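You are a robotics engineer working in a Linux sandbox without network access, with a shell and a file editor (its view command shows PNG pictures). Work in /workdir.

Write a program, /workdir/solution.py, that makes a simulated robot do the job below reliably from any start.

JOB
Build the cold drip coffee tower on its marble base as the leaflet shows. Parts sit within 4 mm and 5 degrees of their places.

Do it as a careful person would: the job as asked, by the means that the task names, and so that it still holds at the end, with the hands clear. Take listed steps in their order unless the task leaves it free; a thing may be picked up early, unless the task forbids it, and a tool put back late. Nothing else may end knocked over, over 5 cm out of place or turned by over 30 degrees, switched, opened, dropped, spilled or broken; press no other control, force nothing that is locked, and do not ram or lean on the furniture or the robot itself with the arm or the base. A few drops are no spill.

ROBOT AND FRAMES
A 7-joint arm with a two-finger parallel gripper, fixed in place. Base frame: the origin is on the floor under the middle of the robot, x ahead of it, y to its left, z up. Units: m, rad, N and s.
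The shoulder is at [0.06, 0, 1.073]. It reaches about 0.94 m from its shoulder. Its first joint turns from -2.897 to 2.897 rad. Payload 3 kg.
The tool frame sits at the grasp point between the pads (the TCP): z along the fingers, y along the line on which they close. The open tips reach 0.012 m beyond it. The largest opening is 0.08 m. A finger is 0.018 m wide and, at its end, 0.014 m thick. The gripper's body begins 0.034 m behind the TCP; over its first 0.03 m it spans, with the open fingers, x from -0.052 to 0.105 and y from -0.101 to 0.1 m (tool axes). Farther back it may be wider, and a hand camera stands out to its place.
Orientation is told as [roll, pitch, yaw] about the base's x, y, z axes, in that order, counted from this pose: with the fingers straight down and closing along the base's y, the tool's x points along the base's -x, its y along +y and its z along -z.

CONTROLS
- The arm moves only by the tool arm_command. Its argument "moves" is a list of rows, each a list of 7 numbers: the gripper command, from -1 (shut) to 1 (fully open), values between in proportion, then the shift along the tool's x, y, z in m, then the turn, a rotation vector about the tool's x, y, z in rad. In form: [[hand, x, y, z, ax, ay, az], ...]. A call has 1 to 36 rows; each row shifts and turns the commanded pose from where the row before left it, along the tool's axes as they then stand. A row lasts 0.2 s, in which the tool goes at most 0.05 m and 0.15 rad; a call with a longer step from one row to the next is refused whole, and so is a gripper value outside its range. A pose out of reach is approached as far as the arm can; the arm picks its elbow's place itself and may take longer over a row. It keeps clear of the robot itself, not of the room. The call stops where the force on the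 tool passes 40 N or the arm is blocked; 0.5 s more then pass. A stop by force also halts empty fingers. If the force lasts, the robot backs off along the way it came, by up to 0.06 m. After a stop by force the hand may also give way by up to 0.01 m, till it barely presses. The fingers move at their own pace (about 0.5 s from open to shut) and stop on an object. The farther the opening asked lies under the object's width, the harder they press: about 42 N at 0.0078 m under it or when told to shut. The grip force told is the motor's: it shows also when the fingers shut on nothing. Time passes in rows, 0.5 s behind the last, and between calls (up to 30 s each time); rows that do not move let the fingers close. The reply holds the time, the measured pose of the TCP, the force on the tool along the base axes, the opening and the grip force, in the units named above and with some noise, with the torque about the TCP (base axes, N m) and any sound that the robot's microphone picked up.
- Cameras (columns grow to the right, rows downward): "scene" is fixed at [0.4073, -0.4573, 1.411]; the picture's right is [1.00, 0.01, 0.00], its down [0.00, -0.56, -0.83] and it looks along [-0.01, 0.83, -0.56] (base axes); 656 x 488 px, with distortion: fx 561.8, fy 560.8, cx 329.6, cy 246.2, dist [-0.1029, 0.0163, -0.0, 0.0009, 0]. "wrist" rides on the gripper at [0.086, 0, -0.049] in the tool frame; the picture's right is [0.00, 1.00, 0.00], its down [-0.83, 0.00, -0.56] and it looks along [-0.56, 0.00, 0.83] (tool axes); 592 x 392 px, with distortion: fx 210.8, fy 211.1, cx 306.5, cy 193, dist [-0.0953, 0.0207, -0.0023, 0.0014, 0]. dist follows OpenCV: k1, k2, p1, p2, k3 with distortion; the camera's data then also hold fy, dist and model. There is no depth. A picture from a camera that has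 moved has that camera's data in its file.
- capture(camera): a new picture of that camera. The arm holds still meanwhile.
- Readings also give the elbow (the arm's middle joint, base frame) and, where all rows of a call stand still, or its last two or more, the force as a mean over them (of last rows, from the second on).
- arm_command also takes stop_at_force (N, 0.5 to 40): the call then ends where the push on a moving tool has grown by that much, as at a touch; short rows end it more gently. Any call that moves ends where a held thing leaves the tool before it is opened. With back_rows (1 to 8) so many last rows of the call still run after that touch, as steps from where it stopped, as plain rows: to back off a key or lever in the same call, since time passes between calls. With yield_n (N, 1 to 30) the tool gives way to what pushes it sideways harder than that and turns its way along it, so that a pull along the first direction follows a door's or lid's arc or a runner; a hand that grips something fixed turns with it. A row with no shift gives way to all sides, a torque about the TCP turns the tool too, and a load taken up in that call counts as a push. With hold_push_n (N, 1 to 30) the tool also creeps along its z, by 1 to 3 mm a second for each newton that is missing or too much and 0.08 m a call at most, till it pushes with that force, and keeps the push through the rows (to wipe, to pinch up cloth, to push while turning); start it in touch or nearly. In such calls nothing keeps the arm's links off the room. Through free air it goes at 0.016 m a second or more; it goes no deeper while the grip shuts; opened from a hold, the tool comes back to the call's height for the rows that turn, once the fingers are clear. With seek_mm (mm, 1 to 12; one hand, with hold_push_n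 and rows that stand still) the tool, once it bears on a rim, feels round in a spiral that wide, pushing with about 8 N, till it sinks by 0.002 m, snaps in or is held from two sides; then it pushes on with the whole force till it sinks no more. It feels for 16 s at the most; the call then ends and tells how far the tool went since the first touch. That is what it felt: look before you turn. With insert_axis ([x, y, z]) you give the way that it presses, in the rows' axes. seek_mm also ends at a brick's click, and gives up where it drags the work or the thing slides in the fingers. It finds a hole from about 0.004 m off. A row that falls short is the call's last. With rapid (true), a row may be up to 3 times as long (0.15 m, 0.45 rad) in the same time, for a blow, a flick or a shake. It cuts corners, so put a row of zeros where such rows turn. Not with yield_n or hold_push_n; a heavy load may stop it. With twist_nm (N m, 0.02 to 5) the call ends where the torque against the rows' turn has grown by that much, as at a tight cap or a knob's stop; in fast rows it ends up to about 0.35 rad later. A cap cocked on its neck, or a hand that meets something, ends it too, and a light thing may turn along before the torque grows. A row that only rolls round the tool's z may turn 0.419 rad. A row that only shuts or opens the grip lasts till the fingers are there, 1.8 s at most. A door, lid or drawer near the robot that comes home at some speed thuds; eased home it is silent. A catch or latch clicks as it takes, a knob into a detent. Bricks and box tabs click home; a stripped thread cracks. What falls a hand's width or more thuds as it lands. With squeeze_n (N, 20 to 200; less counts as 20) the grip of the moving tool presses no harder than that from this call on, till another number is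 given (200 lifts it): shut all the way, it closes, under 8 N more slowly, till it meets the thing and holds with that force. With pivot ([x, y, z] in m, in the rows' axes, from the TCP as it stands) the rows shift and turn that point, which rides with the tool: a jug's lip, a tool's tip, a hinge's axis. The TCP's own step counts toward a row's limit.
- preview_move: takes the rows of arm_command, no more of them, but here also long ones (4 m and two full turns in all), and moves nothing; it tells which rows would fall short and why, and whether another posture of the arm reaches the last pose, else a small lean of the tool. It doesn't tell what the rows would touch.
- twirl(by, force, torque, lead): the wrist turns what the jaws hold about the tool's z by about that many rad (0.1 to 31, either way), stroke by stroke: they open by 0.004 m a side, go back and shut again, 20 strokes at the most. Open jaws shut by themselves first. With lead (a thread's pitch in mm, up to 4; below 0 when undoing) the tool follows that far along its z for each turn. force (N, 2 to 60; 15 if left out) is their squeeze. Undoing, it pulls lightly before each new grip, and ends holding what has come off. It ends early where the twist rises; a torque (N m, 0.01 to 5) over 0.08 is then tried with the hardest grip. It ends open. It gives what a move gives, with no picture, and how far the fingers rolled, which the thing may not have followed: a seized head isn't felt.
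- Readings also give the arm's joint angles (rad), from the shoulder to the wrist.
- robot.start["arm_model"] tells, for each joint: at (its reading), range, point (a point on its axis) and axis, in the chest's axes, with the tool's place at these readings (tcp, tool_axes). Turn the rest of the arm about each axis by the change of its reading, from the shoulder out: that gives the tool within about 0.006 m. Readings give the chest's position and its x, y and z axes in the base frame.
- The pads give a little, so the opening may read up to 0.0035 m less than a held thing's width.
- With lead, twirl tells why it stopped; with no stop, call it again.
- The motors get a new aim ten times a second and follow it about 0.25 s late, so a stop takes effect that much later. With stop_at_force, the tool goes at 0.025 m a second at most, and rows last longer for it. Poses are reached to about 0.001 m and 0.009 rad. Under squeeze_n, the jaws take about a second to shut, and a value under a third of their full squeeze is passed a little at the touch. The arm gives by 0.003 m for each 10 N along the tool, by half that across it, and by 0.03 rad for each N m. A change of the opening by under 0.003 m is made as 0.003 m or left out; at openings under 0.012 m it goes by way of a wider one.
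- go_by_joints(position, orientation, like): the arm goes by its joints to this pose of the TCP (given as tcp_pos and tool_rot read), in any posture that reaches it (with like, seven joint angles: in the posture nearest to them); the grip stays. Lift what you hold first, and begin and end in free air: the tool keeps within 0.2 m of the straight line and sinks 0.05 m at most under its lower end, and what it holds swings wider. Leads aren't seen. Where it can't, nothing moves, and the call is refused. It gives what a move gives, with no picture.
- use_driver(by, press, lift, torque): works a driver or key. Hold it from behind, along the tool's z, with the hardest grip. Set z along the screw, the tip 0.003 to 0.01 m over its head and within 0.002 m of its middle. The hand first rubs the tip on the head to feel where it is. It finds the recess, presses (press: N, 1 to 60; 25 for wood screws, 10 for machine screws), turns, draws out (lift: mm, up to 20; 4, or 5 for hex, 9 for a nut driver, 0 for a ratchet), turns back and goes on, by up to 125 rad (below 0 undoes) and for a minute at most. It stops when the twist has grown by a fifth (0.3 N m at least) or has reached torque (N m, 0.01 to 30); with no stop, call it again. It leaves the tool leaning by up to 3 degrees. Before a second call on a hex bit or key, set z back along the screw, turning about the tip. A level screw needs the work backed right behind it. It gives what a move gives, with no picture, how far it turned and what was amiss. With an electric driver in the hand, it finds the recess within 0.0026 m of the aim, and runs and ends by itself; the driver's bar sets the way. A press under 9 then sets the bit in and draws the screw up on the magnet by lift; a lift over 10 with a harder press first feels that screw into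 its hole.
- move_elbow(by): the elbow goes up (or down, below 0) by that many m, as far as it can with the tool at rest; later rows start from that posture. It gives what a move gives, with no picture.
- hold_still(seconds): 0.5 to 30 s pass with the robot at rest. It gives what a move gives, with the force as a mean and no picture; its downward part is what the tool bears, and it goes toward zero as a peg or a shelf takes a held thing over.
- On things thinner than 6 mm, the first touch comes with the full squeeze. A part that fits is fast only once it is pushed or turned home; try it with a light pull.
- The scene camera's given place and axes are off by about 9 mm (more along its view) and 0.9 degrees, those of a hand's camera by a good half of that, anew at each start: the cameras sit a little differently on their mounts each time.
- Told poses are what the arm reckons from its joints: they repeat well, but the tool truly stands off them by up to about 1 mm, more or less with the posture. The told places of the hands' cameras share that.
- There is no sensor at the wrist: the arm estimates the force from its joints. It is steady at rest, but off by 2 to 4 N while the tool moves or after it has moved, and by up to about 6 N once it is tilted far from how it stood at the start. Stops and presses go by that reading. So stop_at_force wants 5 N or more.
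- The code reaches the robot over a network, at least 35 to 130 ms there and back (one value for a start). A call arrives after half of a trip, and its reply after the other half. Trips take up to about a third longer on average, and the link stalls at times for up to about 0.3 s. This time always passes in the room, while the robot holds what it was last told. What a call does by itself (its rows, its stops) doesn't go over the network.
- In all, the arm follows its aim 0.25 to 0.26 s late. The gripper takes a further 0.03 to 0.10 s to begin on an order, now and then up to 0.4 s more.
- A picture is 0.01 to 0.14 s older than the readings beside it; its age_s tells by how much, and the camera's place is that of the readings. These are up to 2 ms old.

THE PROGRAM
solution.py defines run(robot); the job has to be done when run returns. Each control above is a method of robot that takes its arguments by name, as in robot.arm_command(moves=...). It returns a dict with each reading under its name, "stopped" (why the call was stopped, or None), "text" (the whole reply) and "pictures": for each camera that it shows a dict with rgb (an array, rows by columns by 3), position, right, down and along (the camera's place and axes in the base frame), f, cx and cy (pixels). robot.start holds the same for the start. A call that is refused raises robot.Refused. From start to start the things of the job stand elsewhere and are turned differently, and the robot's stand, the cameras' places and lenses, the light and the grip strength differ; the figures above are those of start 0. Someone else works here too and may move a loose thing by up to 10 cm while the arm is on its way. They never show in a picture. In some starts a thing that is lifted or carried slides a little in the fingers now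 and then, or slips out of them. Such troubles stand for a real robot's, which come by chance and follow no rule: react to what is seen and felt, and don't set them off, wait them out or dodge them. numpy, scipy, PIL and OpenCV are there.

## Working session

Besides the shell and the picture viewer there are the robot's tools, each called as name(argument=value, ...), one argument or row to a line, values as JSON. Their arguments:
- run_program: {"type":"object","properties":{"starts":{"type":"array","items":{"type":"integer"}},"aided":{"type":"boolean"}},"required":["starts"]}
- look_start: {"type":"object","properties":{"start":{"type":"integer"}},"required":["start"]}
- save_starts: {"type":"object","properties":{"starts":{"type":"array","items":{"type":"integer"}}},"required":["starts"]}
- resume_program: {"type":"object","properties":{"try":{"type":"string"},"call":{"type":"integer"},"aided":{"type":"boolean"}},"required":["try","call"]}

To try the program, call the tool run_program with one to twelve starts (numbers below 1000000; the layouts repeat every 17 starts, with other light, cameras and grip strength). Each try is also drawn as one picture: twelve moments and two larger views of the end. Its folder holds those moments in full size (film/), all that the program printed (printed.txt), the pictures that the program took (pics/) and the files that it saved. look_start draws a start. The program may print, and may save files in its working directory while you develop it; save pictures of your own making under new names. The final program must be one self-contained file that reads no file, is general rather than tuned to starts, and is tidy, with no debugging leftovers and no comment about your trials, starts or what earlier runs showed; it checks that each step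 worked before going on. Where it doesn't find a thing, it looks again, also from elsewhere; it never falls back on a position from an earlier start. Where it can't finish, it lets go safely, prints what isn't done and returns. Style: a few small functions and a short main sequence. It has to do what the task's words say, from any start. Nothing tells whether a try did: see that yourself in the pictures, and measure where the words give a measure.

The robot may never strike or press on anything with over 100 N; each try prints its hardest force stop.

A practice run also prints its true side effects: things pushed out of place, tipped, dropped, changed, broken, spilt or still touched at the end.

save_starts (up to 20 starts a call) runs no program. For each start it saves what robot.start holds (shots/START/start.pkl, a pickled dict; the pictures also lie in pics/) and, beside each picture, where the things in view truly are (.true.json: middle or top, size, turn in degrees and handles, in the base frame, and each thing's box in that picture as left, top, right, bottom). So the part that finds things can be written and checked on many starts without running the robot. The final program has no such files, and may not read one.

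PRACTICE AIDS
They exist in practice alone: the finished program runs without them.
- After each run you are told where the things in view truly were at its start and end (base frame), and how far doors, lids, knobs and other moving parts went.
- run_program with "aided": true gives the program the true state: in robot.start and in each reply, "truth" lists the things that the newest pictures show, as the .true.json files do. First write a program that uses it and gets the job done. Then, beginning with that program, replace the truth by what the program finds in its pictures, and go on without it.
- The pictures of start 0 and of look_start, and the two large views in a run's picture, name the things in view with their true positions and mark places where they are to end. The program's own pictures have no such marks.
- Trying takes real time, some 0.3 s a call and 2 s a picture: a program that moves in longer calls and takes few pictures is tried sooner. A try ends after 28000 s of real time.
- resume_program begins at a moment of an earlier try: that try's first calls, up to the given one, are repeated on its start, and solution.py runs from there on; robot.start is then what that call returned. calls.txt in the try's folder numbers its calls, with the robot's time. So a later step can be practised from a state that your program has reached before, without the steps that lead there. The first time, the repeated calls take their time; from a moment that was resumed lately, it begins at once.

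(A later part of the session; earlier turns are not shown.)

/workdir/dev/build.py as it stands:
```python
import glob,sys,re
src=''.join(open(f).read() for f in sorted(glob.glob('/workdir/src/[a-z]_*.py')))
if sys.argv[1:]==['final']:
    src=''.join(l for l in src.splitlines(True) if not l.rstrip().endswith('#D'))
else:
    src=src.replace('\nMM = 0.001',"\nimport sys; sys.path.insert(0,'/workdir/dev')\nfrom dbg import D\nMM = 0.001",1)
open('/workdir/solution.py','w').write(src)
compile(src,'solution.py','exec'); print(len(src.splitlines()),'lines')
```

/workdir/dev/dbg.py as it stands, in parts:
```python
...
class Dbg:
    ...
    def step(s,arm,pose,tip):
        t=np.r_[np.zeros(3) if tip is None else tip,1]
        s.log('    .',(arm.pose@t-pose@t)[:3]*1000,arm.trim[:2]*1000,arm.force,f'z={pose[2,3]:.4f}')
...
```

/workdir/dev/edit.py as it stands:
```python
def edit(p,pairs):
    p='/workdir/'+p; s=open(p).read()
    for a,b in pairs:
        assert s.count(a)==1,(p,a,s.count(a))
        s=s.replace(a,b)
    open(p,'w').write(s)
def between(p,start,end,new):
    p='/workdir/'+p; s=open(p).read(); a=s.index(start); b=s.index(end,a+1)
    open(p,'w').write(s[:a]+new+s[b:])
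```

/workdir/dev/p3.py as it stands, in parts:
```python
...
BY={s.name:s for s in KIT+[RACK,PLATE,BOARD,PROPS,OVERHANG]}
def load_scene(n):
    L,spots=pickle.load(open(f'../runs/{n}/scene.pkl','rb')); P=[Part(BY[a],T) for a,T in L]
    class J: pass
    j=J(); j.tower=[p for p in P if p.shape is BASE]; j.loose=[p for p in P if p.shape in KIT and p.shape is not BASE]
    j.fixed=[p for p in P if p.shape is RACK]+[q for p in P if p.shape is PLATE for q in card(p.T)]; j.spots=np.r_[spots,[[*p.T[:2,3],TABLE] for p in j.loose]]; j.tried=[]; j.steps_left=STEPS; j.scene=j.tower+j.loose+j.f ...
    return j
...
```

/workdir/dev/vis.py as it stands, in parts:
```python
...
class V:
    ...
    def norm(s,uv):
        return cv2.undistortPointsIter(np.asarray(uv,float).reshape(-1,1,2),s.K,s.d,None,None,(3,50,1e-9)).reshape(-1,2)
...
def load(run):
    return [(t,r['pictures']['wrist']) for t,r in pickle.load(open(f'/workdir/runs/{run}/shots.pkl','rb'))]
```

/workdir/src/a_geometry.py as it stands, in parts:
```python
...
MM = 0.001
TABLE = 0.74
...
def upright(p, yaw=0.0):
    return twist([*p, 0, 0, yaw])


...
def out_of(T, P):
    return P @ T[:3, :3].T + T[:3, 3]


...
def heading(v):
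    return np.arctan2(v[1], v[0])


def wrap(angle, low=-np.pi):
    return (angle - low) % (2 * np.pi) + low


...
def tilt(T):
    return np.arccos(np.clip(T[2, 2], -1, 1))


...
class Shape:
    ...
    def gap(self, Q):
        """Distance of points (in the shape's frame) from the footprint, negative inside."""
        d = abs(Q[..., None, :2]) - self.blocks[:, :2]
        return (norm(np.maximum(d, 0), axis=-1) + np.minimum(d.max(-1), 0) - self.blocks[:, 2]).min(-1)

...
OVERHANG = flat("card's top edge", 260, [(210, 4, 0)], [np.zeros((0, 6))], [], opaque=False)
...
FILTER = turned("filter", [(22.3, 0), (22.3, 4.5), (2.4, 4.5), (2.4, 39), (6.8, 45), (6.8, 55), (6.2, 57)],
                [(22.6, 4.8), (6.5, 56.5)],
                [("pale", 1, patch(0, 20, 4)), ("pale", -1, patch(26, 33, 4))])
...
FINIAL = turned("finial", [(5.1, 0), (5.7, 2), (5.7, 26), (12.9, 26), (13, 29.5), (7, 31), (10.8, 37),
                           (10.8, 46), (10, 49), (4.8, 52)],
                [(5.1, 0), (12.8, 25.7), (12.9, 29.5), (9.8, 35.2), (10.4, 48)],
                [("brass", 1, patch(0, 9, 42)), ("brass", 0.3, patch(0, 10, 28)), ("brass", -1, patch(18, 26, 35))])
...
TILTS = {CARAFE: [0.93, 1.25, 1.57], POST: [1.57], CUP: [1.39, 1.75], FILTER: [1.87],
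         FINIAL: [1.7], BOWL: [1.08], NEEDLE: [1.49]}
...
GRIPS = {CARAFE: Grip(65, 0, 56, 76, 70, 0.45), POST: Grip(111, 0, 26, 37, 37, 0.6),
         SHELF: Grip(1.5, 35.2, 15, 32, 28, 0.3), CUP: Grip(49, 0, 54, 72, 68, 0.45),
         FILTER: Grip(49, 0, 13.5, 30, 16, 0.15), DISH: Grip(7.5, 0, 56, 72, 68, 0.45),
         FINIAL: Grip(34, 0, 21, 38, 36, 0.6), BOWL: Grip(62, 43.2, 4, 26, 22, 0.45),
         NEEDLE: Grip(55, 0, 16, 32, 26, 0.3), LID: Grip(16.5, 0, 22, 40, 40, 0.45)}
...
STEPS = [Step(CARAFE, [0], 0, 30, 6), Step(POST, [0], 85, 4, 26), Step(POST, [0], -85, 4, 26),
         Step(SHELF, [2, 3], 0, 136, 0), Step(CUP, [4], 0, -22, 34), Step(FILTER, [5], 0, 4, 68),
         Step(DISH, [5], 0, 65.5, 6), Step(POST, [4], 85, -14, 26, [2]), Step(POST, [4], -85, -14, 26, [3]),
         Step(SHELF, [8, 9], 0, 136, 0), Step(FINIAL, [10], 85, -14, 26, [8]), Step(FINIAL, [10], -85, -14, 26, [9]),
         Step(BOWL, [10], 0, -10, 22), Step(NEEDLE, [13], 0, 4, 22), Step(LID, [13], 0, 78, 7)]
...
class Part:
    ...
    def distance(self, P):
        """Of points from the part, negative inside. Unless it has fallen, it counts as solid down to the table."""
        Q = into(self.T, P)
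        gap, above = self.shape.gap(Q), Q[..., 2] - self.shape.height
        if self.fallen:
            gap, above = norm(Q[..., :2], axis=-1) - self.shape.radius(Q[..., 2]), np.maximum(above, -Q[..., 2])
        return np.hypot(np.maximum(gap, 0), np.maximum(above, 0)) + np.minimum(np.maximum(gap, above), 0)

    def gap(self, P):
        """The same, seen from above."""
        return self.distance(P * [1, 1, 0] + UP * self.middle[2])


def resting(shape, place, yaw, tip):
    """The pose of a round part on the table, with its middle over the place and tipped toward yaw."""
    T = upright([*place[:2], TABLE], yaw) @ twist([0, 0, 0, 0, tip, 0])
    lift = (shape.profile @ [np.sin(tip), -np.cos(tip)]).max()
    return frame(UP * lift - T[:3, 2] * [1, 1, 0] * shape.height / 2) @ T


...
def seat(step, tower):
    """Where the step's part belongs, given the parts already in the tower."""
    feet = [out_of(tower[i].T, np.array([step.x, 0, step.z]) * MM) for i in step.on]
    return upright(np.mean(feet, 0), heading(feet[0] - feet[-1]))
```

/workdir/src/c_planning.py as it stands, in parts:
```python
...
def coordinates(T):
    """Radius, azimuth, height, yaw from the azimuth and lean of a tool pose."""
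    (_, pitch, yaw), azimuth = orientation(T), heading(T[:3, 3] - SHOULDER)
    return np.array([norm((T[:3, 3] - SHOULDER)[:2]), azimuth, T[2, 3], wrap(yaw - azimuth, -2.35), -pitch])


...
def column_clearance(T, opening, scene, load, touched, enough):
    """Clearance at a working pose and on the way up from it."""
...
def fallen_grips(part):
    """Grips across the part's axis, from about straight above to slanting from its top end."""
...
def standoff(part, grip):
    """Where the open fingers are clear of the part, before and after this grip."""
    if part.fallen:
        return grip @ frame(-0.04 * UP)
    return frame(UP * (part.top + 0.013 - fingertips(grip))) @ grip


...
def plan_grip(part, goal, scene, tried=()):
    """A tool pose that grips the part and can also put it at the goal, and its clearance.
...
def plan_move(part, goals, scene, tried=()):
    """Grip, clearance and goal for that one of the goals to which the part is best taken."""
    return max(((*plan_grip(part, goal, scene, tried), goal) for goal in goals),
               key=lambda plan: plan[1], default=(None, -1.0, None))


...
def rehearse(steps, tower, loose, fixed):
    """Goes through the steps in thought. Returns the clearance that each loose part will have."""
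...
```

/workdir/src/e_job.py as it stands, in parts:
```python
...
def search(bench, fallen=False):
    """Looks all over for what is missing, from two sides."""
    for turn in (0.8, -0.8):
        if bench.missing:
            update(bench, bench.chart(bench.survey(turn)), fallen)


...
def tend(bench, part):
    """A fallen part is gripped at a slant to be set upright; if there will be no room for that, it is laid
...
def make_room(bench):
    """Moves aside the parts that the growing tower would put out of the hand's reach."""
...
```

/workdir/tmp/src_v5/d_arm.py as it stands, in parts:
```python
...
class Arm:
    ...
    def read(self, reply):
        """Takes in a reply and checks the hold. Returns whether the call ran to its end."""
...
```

View /workdir/tmp/v1.png

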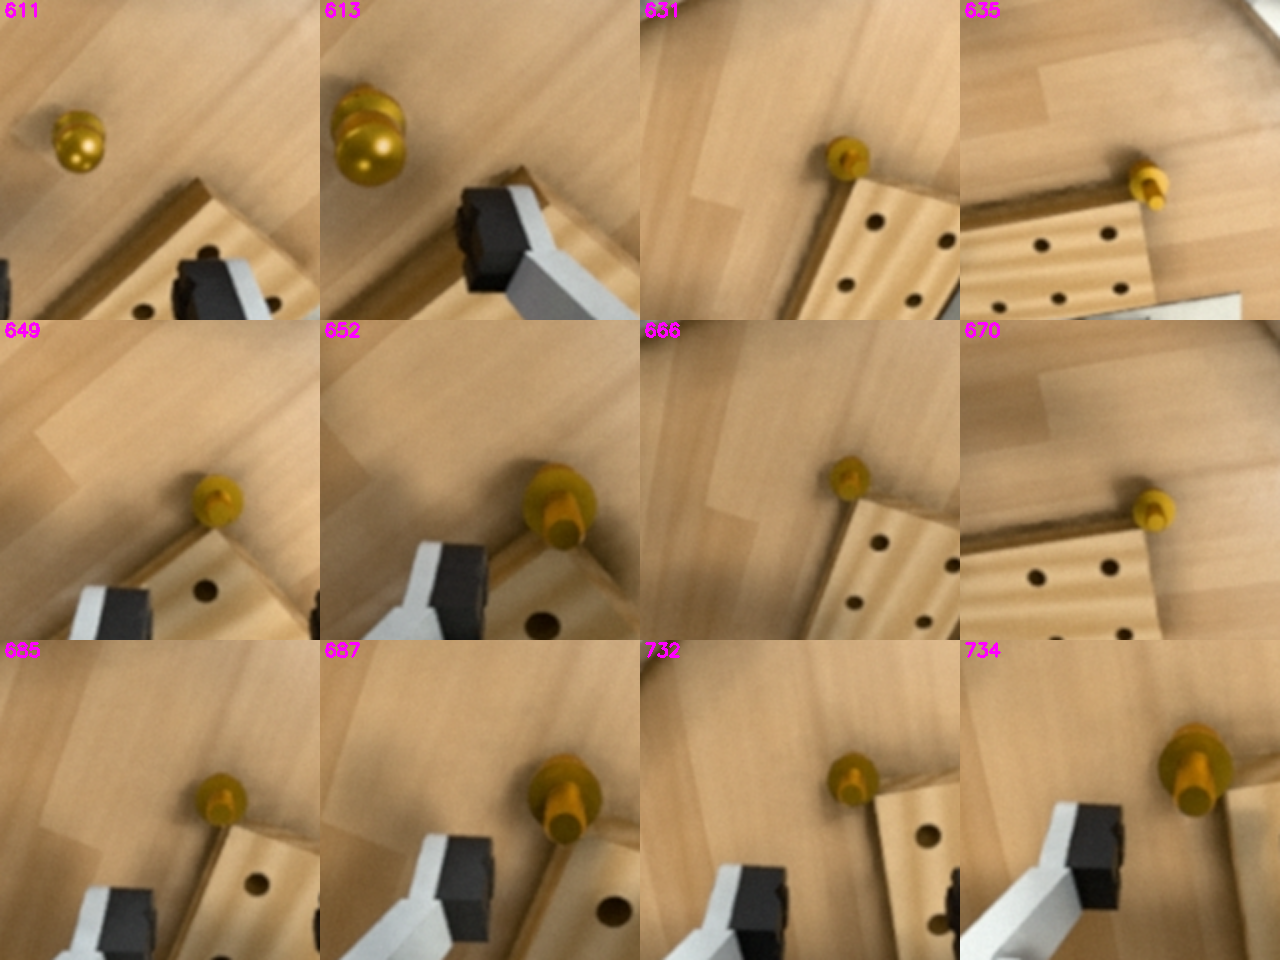

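```bash
cd /workdir; for d in runs/01[5-9]_* runs/02[0-4]_* runs/02[89]_* runs/03*; do [ -f $d/log.txt ] && awk -v d=${d#runs/} '/DROP/{dr=$1} /left the tool|HEARD/{z=$0} /slipped/{ if($1-dr>15){printf "%s %s %s | ", d,$1,$4; n=1} } n&&/found/{print substr($0,1,90); n=0}' $d/log.txt; done | cut -c1-150; wc -l dev/dropall.txt; head -50 dev/dropall.txt | cut -c1-120
```

```text
021_start51 379 dish | 395 found ((dish <0.2 0.0 -0.5>)) missing ()
024_start118 293 filter | 309 found ((filter <1.0 -0.2 0.7>)) missing ()
024_start118 581 finial | 597 found ((finial <0.6 -0.7 -0.5>)) missing ()
024_start120 79 carafe | 95 found () missing (carafe)
024_start122 80 carafe | 96 found () missing (carafe)
024_start123 310 filter | 326 found () missing (filter)
024_start124 152 post | 170 found ((post <-1.0 -0.3 -1.1>)) missing ()
024_start124 627 finial | 643 found () missing (finial)
024_start127 681 lid | 698 found ((lid <-0.6 -0.5 -0.6>)) missing ()
031_start147 411 cup | 427 found ((cup FALLEN <0.7 -0.1 0.6 T80>)) missing ()
27 dev/dropall.txt


def run(robot):
    robot = D.wrap(robot)
    bench = Bench(robot); arm = bench.arm
    rng = np.random.default_rng(int(abs(arm.pose[0, 3]) * 1e5))
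    try:
        take_stock(bench)
        for shape in [CARAFE, CUP, FILTER, DISH, BOWL, LID, FINIAL, FINIAL, NEEDLE, POST, POST, POST, POST]:
            try:
                goal = upright(bench.tower[0].T[:3, 3] + UP * 0.2)
                grip, room, part = choose(shape, goal, bench.loose, bench.tower + bench.fixed)
                if grip is None: continue
                pick(bench, part, grip)
                h = rng.uniform(0.04, 0.22)
                here = arm.pose[:3, 3]
                arm.load = None
                arm.move([raised(arm.pose, h)])
                arm.hand = min(GRIPS[shape].opening / 40 - 1 + .2, 1)
                arm.move([raised(arm.pose, 0.05)], rest=5)
                D.log("DROP", shape.name, h, here)
                bench.look_around(here)
                D.log("LOOKED")
            except Trouble as t:
                D.log("TROUBLE", t)
    finally:
        D.save()
```

```bash
cd /workdir/dev; cat > s2.py <<'EOF'
import sys,pickle,numpy as np
for a in sys.argv[1:]:
    d,i=a.split(':'); i=int(i); C=pickle.load(open(f'/workdir/runs/{d}/calls.pkl','rb'))
    j=max(k for k in range(i) if C[k][0]=='arm_command' and C[k][1]['moves'][0][0]==-1 and C[k-1][0]=='arm_command' and C[k-1][1]['moves'][0][0]>-1)
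    t0=C[j][2]['clock']; p0=np.array(C[j][2]['tcp_pos'])
    print(d,' | '.join('%s t%.1f z%.0f xy%.0f'%(C[k][0][:2],C[k][2]['clock']-t0,(C[k][2]['tcp_pos'][2]-p0[2])*1000,np.linalg.norm((C[k][2]['tcp_pos']-p0)[:2])*1000) for k in range(j+1,i+1) if 'tcp_pos' in C[k][2])[-150:],C[i][2].get('stopped','')and C[i][2]['stopped'][:40],flush=True); del C
EOF
timeout 500 python3 s2.py 021_start51:379 024_start118:293 024_start118:581 024_start120:79 024_start122:80 024_start123:310 024_start124:152 024_start124:627 024_start127:681 031_start147:411
```

```text
021_start51 ar t1.7 z29 xy0 | ar t4.0 z234 xy1 | go t5.7 z234 xy229 | ar t6.9 z234 xy229 None
024_start118 ar t2.0 z35 xy0 | ar t4.2 z235 xy1 stopped in row 8: the held thing left th
024_start118 ar t1.9 z35 xy0 stopped in row 1: the held thing left th
024_start120 ar t2.0 z35 xy1 | ar t3.6 z172 xy1 stopped in row 5: the held thing left th
024_start122 ar t1.9 z35 xy0 | ar t3.5 z179 xy1 stopped in row 6: the held thing left th
024_start123 ar t1.9 z34 xy0 | ar t3.4 z147 xy1 stopped in row 4: the held thing left th
024_start124 ar t1.8 z35 xy1 stopped in row 1: the held thing left th
024_start124 ar t2.0 z35 xy1 | ar t3.3 z149 xy1 stopped in row 4: the held thing left th
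024_start127 ar t2.0 z35 xy0 | ar t4.8 z382 xy1 | go t6.1 z382 xy179 the held thing left the tool; the comman
031_start147 ar t2.0 z35 xy1 | ar t3.6 z195 xy1 stopped in row 5: the held thing left th
```

```bash
cd /workdir/dev; ls ../runs | tail -32 | tr '\n' ' '; cat > s3.py <<'EOF'
import pickle,numpy as np,collections
R=collections.defaultdict(list)
for tag,nm,vs,tr,az in pickle.load(open('../tmp/drops.pkl','rb')):
    same=[t for t in tr if t['name'].split()[-1]==nm.replace('filter','disc')]
    if not same: R[nm].append('unseen'); continue
    t=min(same,key=lambda t:np.linalg.norm(np.array(t['centre'][:2])-vs[0][1][:2,3])-(t['tilt']>30)*.03)
    R[nm].append('T%d z%d d%d'%(t['tilt'],t['centre'][2]*1000-740,np.linalg.norm(np.array(t['centre'][:2])-vs[0][1][:2,3])*1000))
for k,v in R.items(): print(k,' | '.join(v))
EOF
timeout 200 python3 s3.py
```

```text
024_start127 024_start128 025_start120 025_start122 026_start120 026_start122 027_start129 027_start130 027_start131 027_start132 027_start133 027_start134 028_start135 028_start136 028_start137 029_start138 029_start139 029_start140 030_start141 030_start142 030_start144 030_start145 031_start146 031_start147 031_start148 032_start149 032_start150 032_start151 032_start152 032_start153 032_start154 033_start153 carafe T0 z41 d8 | T0 z41 d2 | T0 z41 d0 | T72 z48 d51 | T174 z44 d130 | T0 z41 d1 | T90 z39 d82 | T90 z39 d84
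cup T0 z36 d0 | T0 z36 d3 | T0 z36 d1 | T0 z36 d0 | T0 z36 d2 | T0 z36 d1
filter T107 z15 d85 | T0 z29 d4 | T0 z29 d11 | T0 z29 d4 | T0 z29 d2 | T107 z15 d78 | T0 z29 d0
dish T0 z9 d0 | T0 z9 d0 | T0 z9 d0 | T0 z9 d1 | T0 z9 d1
bowl T62 z42 d91 | T62 z42 d47 | T62 z42 d25 | T62 z42 d100 | T62 z42 d15 | T62 z42 d170
lid T0 z16 d0 | T0 z16 d1 | T0 z16 d1 | T0 z16 d2
finial T97 z13 d37 | T97 z13 d34 | T97 z13 d21 | T93 z14 d61 | T97 z13 d40 | T0 z28 d0 | T97 z13 d67 | T97 z13 d74 | T0 z26 d1 | T0 z26 d58 | T97 z13 d47 | T97 z13 d28 | T97 z13 d102
needle T0 z35 d1 | T0 z35 d0 | T0 z35 d1 | T5 z36 d1 | T0 z35 d1 | T0 z35 d1
post T0 z70 d1 | T0 z70 d1 | T0 z70 d1 | T0 z70 d0 | T0 z70 d1 | T0 z70 d0 | T0 z70 d49 | T0 z70 d1 | T0 z70 d0 | T0 z70 d0 | T0 z70 d0 | T0 z70 d0 | T0 z70 d6 | T0 z70 d49 | T0 z70 d27 | T0 z70 d36 | T99 z26 d75 | T0 z70 d0 | T0 z70 d0 | T0 z70 d0 | T0 z70 d0 | T0 z70 d0 | T0 z70 d0 | T0 z70 d0
```

```bash
cd /workdir/dev; cat f4.py; sed -n 1,30p p3.py
```

```text
from p3 import *
D.echo=False
rng=np.random.default_rng(int(sys.argv[2]) if len(sys.argv)>2 else 0)
class B:
    scene=property(lambda s:s.tower+s.loose+s.fixed)
def fake_move(b,part,goals):
    grip,room,goal=plan_move(part,goals,b.scene,b.tried)
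    if grip is None: raise Trouble('reach')
    b.loose.remove(part); T=plan_placing(Part(part.shape,inv(grip)@part.T,True),goal,b.scene)[0]
    b.out.append('mv%d(%.1f>%.1f)'%(room*1000,coordinates(grip)[4],coordinates(T)[4])); b.loose.append(Part(part.shape,goal)); return b.loose[-1]
off.move=fake_move
names=sorted(f.split('/')[2] for f in glob.glob('../runs/*/scene.pkl'))
for k in map(int,sys.argv[1].split(',')):
  step=STEPS[k-1]; print('==',k,step.shape.name); res=[]
  for n in names:
    j=load_scene(n); b=B(); b.tower,b.loose,b.fixed,b.spots,b.tried,b.out=j.tower,j.loose,j.fixed,j.spots,[],[]
    for s in STEPS[:k-1]:
        b.tower.append(Part(s.shape,seat(s,b.tower))); b.loose.remove(min([p for p in b.loose if p.shape is s.shape],key=lambda p:b.tower[0].gap(p.middle)))
    p=max([p for p in b.loose if p.shape is step.shape],key=lambda p:b.tower[0].gap(p.middle)); b.loose.remove(p); b.origins={p.shape:p.T}
    b.loose=[q for q in b.loose if q.shape is not step.shape or q.shape is POST]
    for it in range(500):
        q=Part(p.shape,resting(p.shape,p.T[:2,3]+rng.normal(0,.03+it*3e-4,2),rng.uniform(0,6.28),TILTS[p.shape][-1]))
        P=out_of(q.T,q.shape.edges[:,:3])
        if all(o.distance(P).min()>.002 for o in b.scene if o.shape not in(OVERHANG,)): break
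    b.loose.append(q); goal=seat(step,b.tower); t0=time.process_time()
    try:
        tend(b,q,goal); q=b.loose[-1]; grip,room=plan_grip(q,goal,b.scene)
        if grip is None: raise Trouble('none')
        T=plan_placing(Part(q.shape,inv(grip)@q.T,True),goal,b.tower+b.loose[:-1]+b.fixed)[0]
        b.out.append('%d(%.1f>%.1f)'%(room*1000,coordinates(grip)[4],coordinates(T)[4]))
    except Trouble as t:
        rack=b.fixed[0]; o=GRIPS[q.shape].opening*MM
        g=max(min(column_clearance(P,o,b.scene,Part(q.shape,inv(T)@q.T,True),[q],0) for P in (T,standoff(q,T))) for T in fallen_grips(q))
        near=min([p for p in b.scene if p is not q],key=lambda p:p.gap(q.middle)); r,a=coordinates(q.T)[:2]
        b.out.append('FAIL g%d r%.2f h%.1f %s%d'%(g*1000,r,wrap(heading(q.T[:,2])-a),near.shape.name[:5],near.gap(q.middle)*1000))
    res.append(' '.join(b.out)+' %ds'%(time.process_time()-t0))
  print(' | '.join(res),flush=True)
from off import *
import off
D.echo=True
BY={s.name:s for s in KIT+[RACK,PLATE,BOARD,PROPS,OVERHANG]}
def load_scene(n):
    L,spots=pickle.load(open(f'../runs/{n}/scene.pkl','rb')); P=[Part(BY[a],T) for a,T in L]
    class J: pass
    j=J(); j.tower=[p for p in P if p.shape is BASE]; j.loose=[p for p in P if p.shape in KIT and p.shape is not BASE]
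    j.fixed=[p for p in P if p.shape is RACK]+[q for p in P if p.shape is PLATE for q in card(p.T)]; j.spots=np.r_[spots,[[*p.T[:2,3],TABLE] for p in j.loose]]; j.tried=[]; j.steps_left=STEPS; j.scene=j.tower+j.loose+j.fixed
    return j
if __name__=='__main__':
  for n in sys.argv[1].split(',') if sys.argv[1]!='all' else sorted(f.split('/')[2] for f in glob.glob('../runs/*/scene.pkl')):
    j=load_scene(n); print(n,int(n.split('start')[1])%17)
    off.move=lambda b,p,g: print("MOVE",p.shape.name)
    t0=time.process_time(); make_room(j); print('  t',round(time.process_time()-t0),flush=True)
```

```bash
cd /workdir/dev; cat > f9.py <<'EOF'
from p3 import *
D.echo=False
rng=np.random.default_rng(int(sys.argv[2]) if len(sys.argv)>2 else 0)
class B:
    scene=property(lambda s:s.tower+s.loose+s.fixed); steps_left=property(lambda s:STEPS[len(s.tower)-1:])
def fake_move(b,part,goals):
    grip,room,goal=plan_move(part,goals,b.scene,b.tried)
    if grip is None: return part
    b.origins[part.shape].append(part.T)
    if part.shape is FILTER and tilt(goal)<1: goal=upright([*goal[:2,3],TABLE])
    b.loose.remove(part); b.out.append('m%d'%(room*1000)); b.loose.append(Part(part.shape,goal)); return b.loose[-1]
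off.move=fake_move
names=sorted(f.split('/')[2] for f in glob.glob('../runs/*/scene.pkl'))
import os
def prepared(n):
    f=f'../tmp/prep_{n}.pkl'
    if not os.path.exists(f):
        j=load_scene(n); b=B(); b.tower,b.loose,b.fixed,b.spots,b.tried,b.out,b.origins=j.tower,j.loose,j.fixed,j.spots,[],[],defaultdict(list)
        make_room(b); order=list(rehearse(STEPS,b.tower,b.loose,b.fixed)); pickle.dump([(p.shape.name,p.T) for p in order],open(f,'wb'))
    j=load_scene(n); b=B(); b.tower,b.fixed,b.spots,b.tried,b.out,b.origins=j.tower,j.fixed,j.spots,[],[],defaultdict(list)
    b.loose=[Part(BY[a],T) for a,T in pickle.load(open(f,'rb'))]; return b
def trial(n,k,tip=None):
    b=prepared(n); step=STEPS[k-1]
    for s in STEPS[:k-1]: b.tower.append(Part(s.shape,seat(s,b.tower))); b.loose.pop(0)
    p=b.loose.pop(0); assert p.shape is step.shape; b.origins[p.shape].append(p.T)
    for it in range(500):
        q=Part(p.shape,resting(p.shape,p.T[:2,3]+rng.normal(0,.045+it*2e-4,2),rng.uniform(0,6.28),tip or TILTS[p.shape][0 if p.shape is FINIAL else -1]))
        P=out_of(q.T,q.shape.edges[:,:3])
        if all(o.distance(P).min()>.001 for o in b.scene if o.shape not in(OVERHANG,)): break
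    b.loose.append(q); goal=seat(step,b.tower); q0=q
    tend(b,q); q=b.loose[-1]; grip,room=plan_grip(q,goal,b.scene)
    if grip is not None: return ' '.join(b.out+['%d'%(room*1000)]),True,b,q0
    o=GRIPS[q.shape].opening*MM
    g=max([min(column_clearance(P,o,b.scene,Part(q.shape,inv(T)@q.T,True),[q],0) for P in (T,standoff(q,T))) for T in fallen_grips(q)],default=-2)
    near=min([p for p in b.scene if p is not q],key=lambda p:p.gap(q.middle)); r,a=coordinates(q.T)[:2]
    return 'FAIL g%d r%.2f h%.1f %s%d tw%d'%(g*1000,r,wrap(heading(q.T[:,2])-a),near.shape.name[:5],near.gap(q.middle)*1000,b.tower[0].gap(q.middle)*1000),False,b,q0
if __name__=='__main__':
  for k in map(int,sys.argv[1].split(',')):
    t0=time.time(); R=[trial(n,k,float(sys.argv[3]) if len(sys.argv)>3 else None) for n in names]
    print('==',k,STEPS[k-1].shape.name,sum(r[1] for r in R),'/',len(R),round(time.time()-t0),'s:',' | '.join(r[0] for r in R),flush=True)
EOF
OMP_NUM_THREADS=1 timeout 570 python3 f9.py 11,12,13,1,6
```

```text
/workdir/src/c_planning.py:26: RuntimeWarning: invalid value encountered in arccos
  rise, fall = (np.arccos(min((a * a + d * d - b * b) / (2 * a * d), 1))
```

```bash
cd /workdir/dev; cat > e1.py <<'EOF'
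from edit import *
edit('src/c_planning.py',[('np.arccos(min((a * a + d * d - b * b) / (2 * a * d), 1))','np.arccos(max(min((a * a + d * d - b * b) / (2 * a * d), 1), -1))')])
EOF
python3 e1.py; ls ../tmp/prep_* | wc -l; ls ../runs/*/scene.pkl | wc -l; export OMP_NUM_THREADS=1; (timeout 2400 python3 f9.py 11,12 > ../tmp/f9a.txt 2>&1 &) ; timeout 570 python3 f9.py 13,1,6; cat ../tmp/f9a.txt
```

```text
12
14
== 13 bowl 10 / 14 229 s: FAIL g0 r0.81 h-1.1 lid97 tw329 | 5 | FAIL g0 r0.72 h-1.2 lid94 tw114 | 16 | 16 | 16 | 1 | 5 | FAIL g-4 r0.77 h0.2 lid62 tw208 | FAIL g-5 r0.80 h0.4 card'69 tw225 | 13 | 5 | 16 | 5
== 1 carafe 14 / 14 157 s: 7 | 13 | 5 | m11 13 | m5 13 | 13 | 1 | m7 11 | m1 13 | m10 13 | m11 13 | m3 4 | 13 | m9 13
== 11 finial 8 / 14 257 s: FAIL g-1000 r0.81 h-0.1 rack44 tw322 | FAIL g-4 r0.55 h-1.8 finia29 tw70 | FAIL g-50 r0.78 h2.7 card'58 tw127 | m21 9 | m12 9 | m22 9 | FAIL g-4 r0.59 h-0.1 finia55 tw134 | 5 | m29 9 | FAIL g-7 r0.44 h0.8 base45 tw45 | m24 9 | m10 9 | m18 9 | FAIL g-2 r0.38 h-0.3 base97 tw97
== 12 finial 9 / 14 118 s: m19 9 | 4 | m15 9 | m0 9 | m2 9 | 5 | FAIL g-3 r0.61 h-0.2 card'51 tw135 | FAIL g-2 r0.75 h-1.3 card'55 tw141 | 9 | FAIL g-15 r0.50 h0.7 base28 tw28 | FAIL g-6 r0.79 h-2.9 rack34 tw402 | m1 1 | m12 9 | FAIL g-3 r0.68 h1.1 card'21 tw345
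```

```bash
cd /workdir; python3 dev/build.py; cat dev/drops.json; rm -f runs/02[0-3]_*/calls.pkl runs/01*/calls.pkl.bak; cat > dev/verdict.py <<'EOF'
import sys,glob,re
for pat in sys.argv[1:]:
  for d in sorted(glob.glob(f'/workdir/runs/{pat}*')):
    L=open(d+'/log.txt').read().splitlines(); bad=[]
    for l in L:
        w=l.split()
        if len(w)>3 and w[1] in('seen','held','placed','under','tower') and '<' in l:
            e=[float(x) for x in re.search(r'<([^>]*)>',l).group(1).split()[:3]]
            if max(abs(e[0]),abs(e[1]))>2.2 or abs(e[2])>3.5: bad.append(l[:70])
    print(d[14:],'downs',sum(' down' in l for l in L),'picks',sum(' width' in l for l in L),bad[:4])
EOF
```

```text
1391 lines
{}
```

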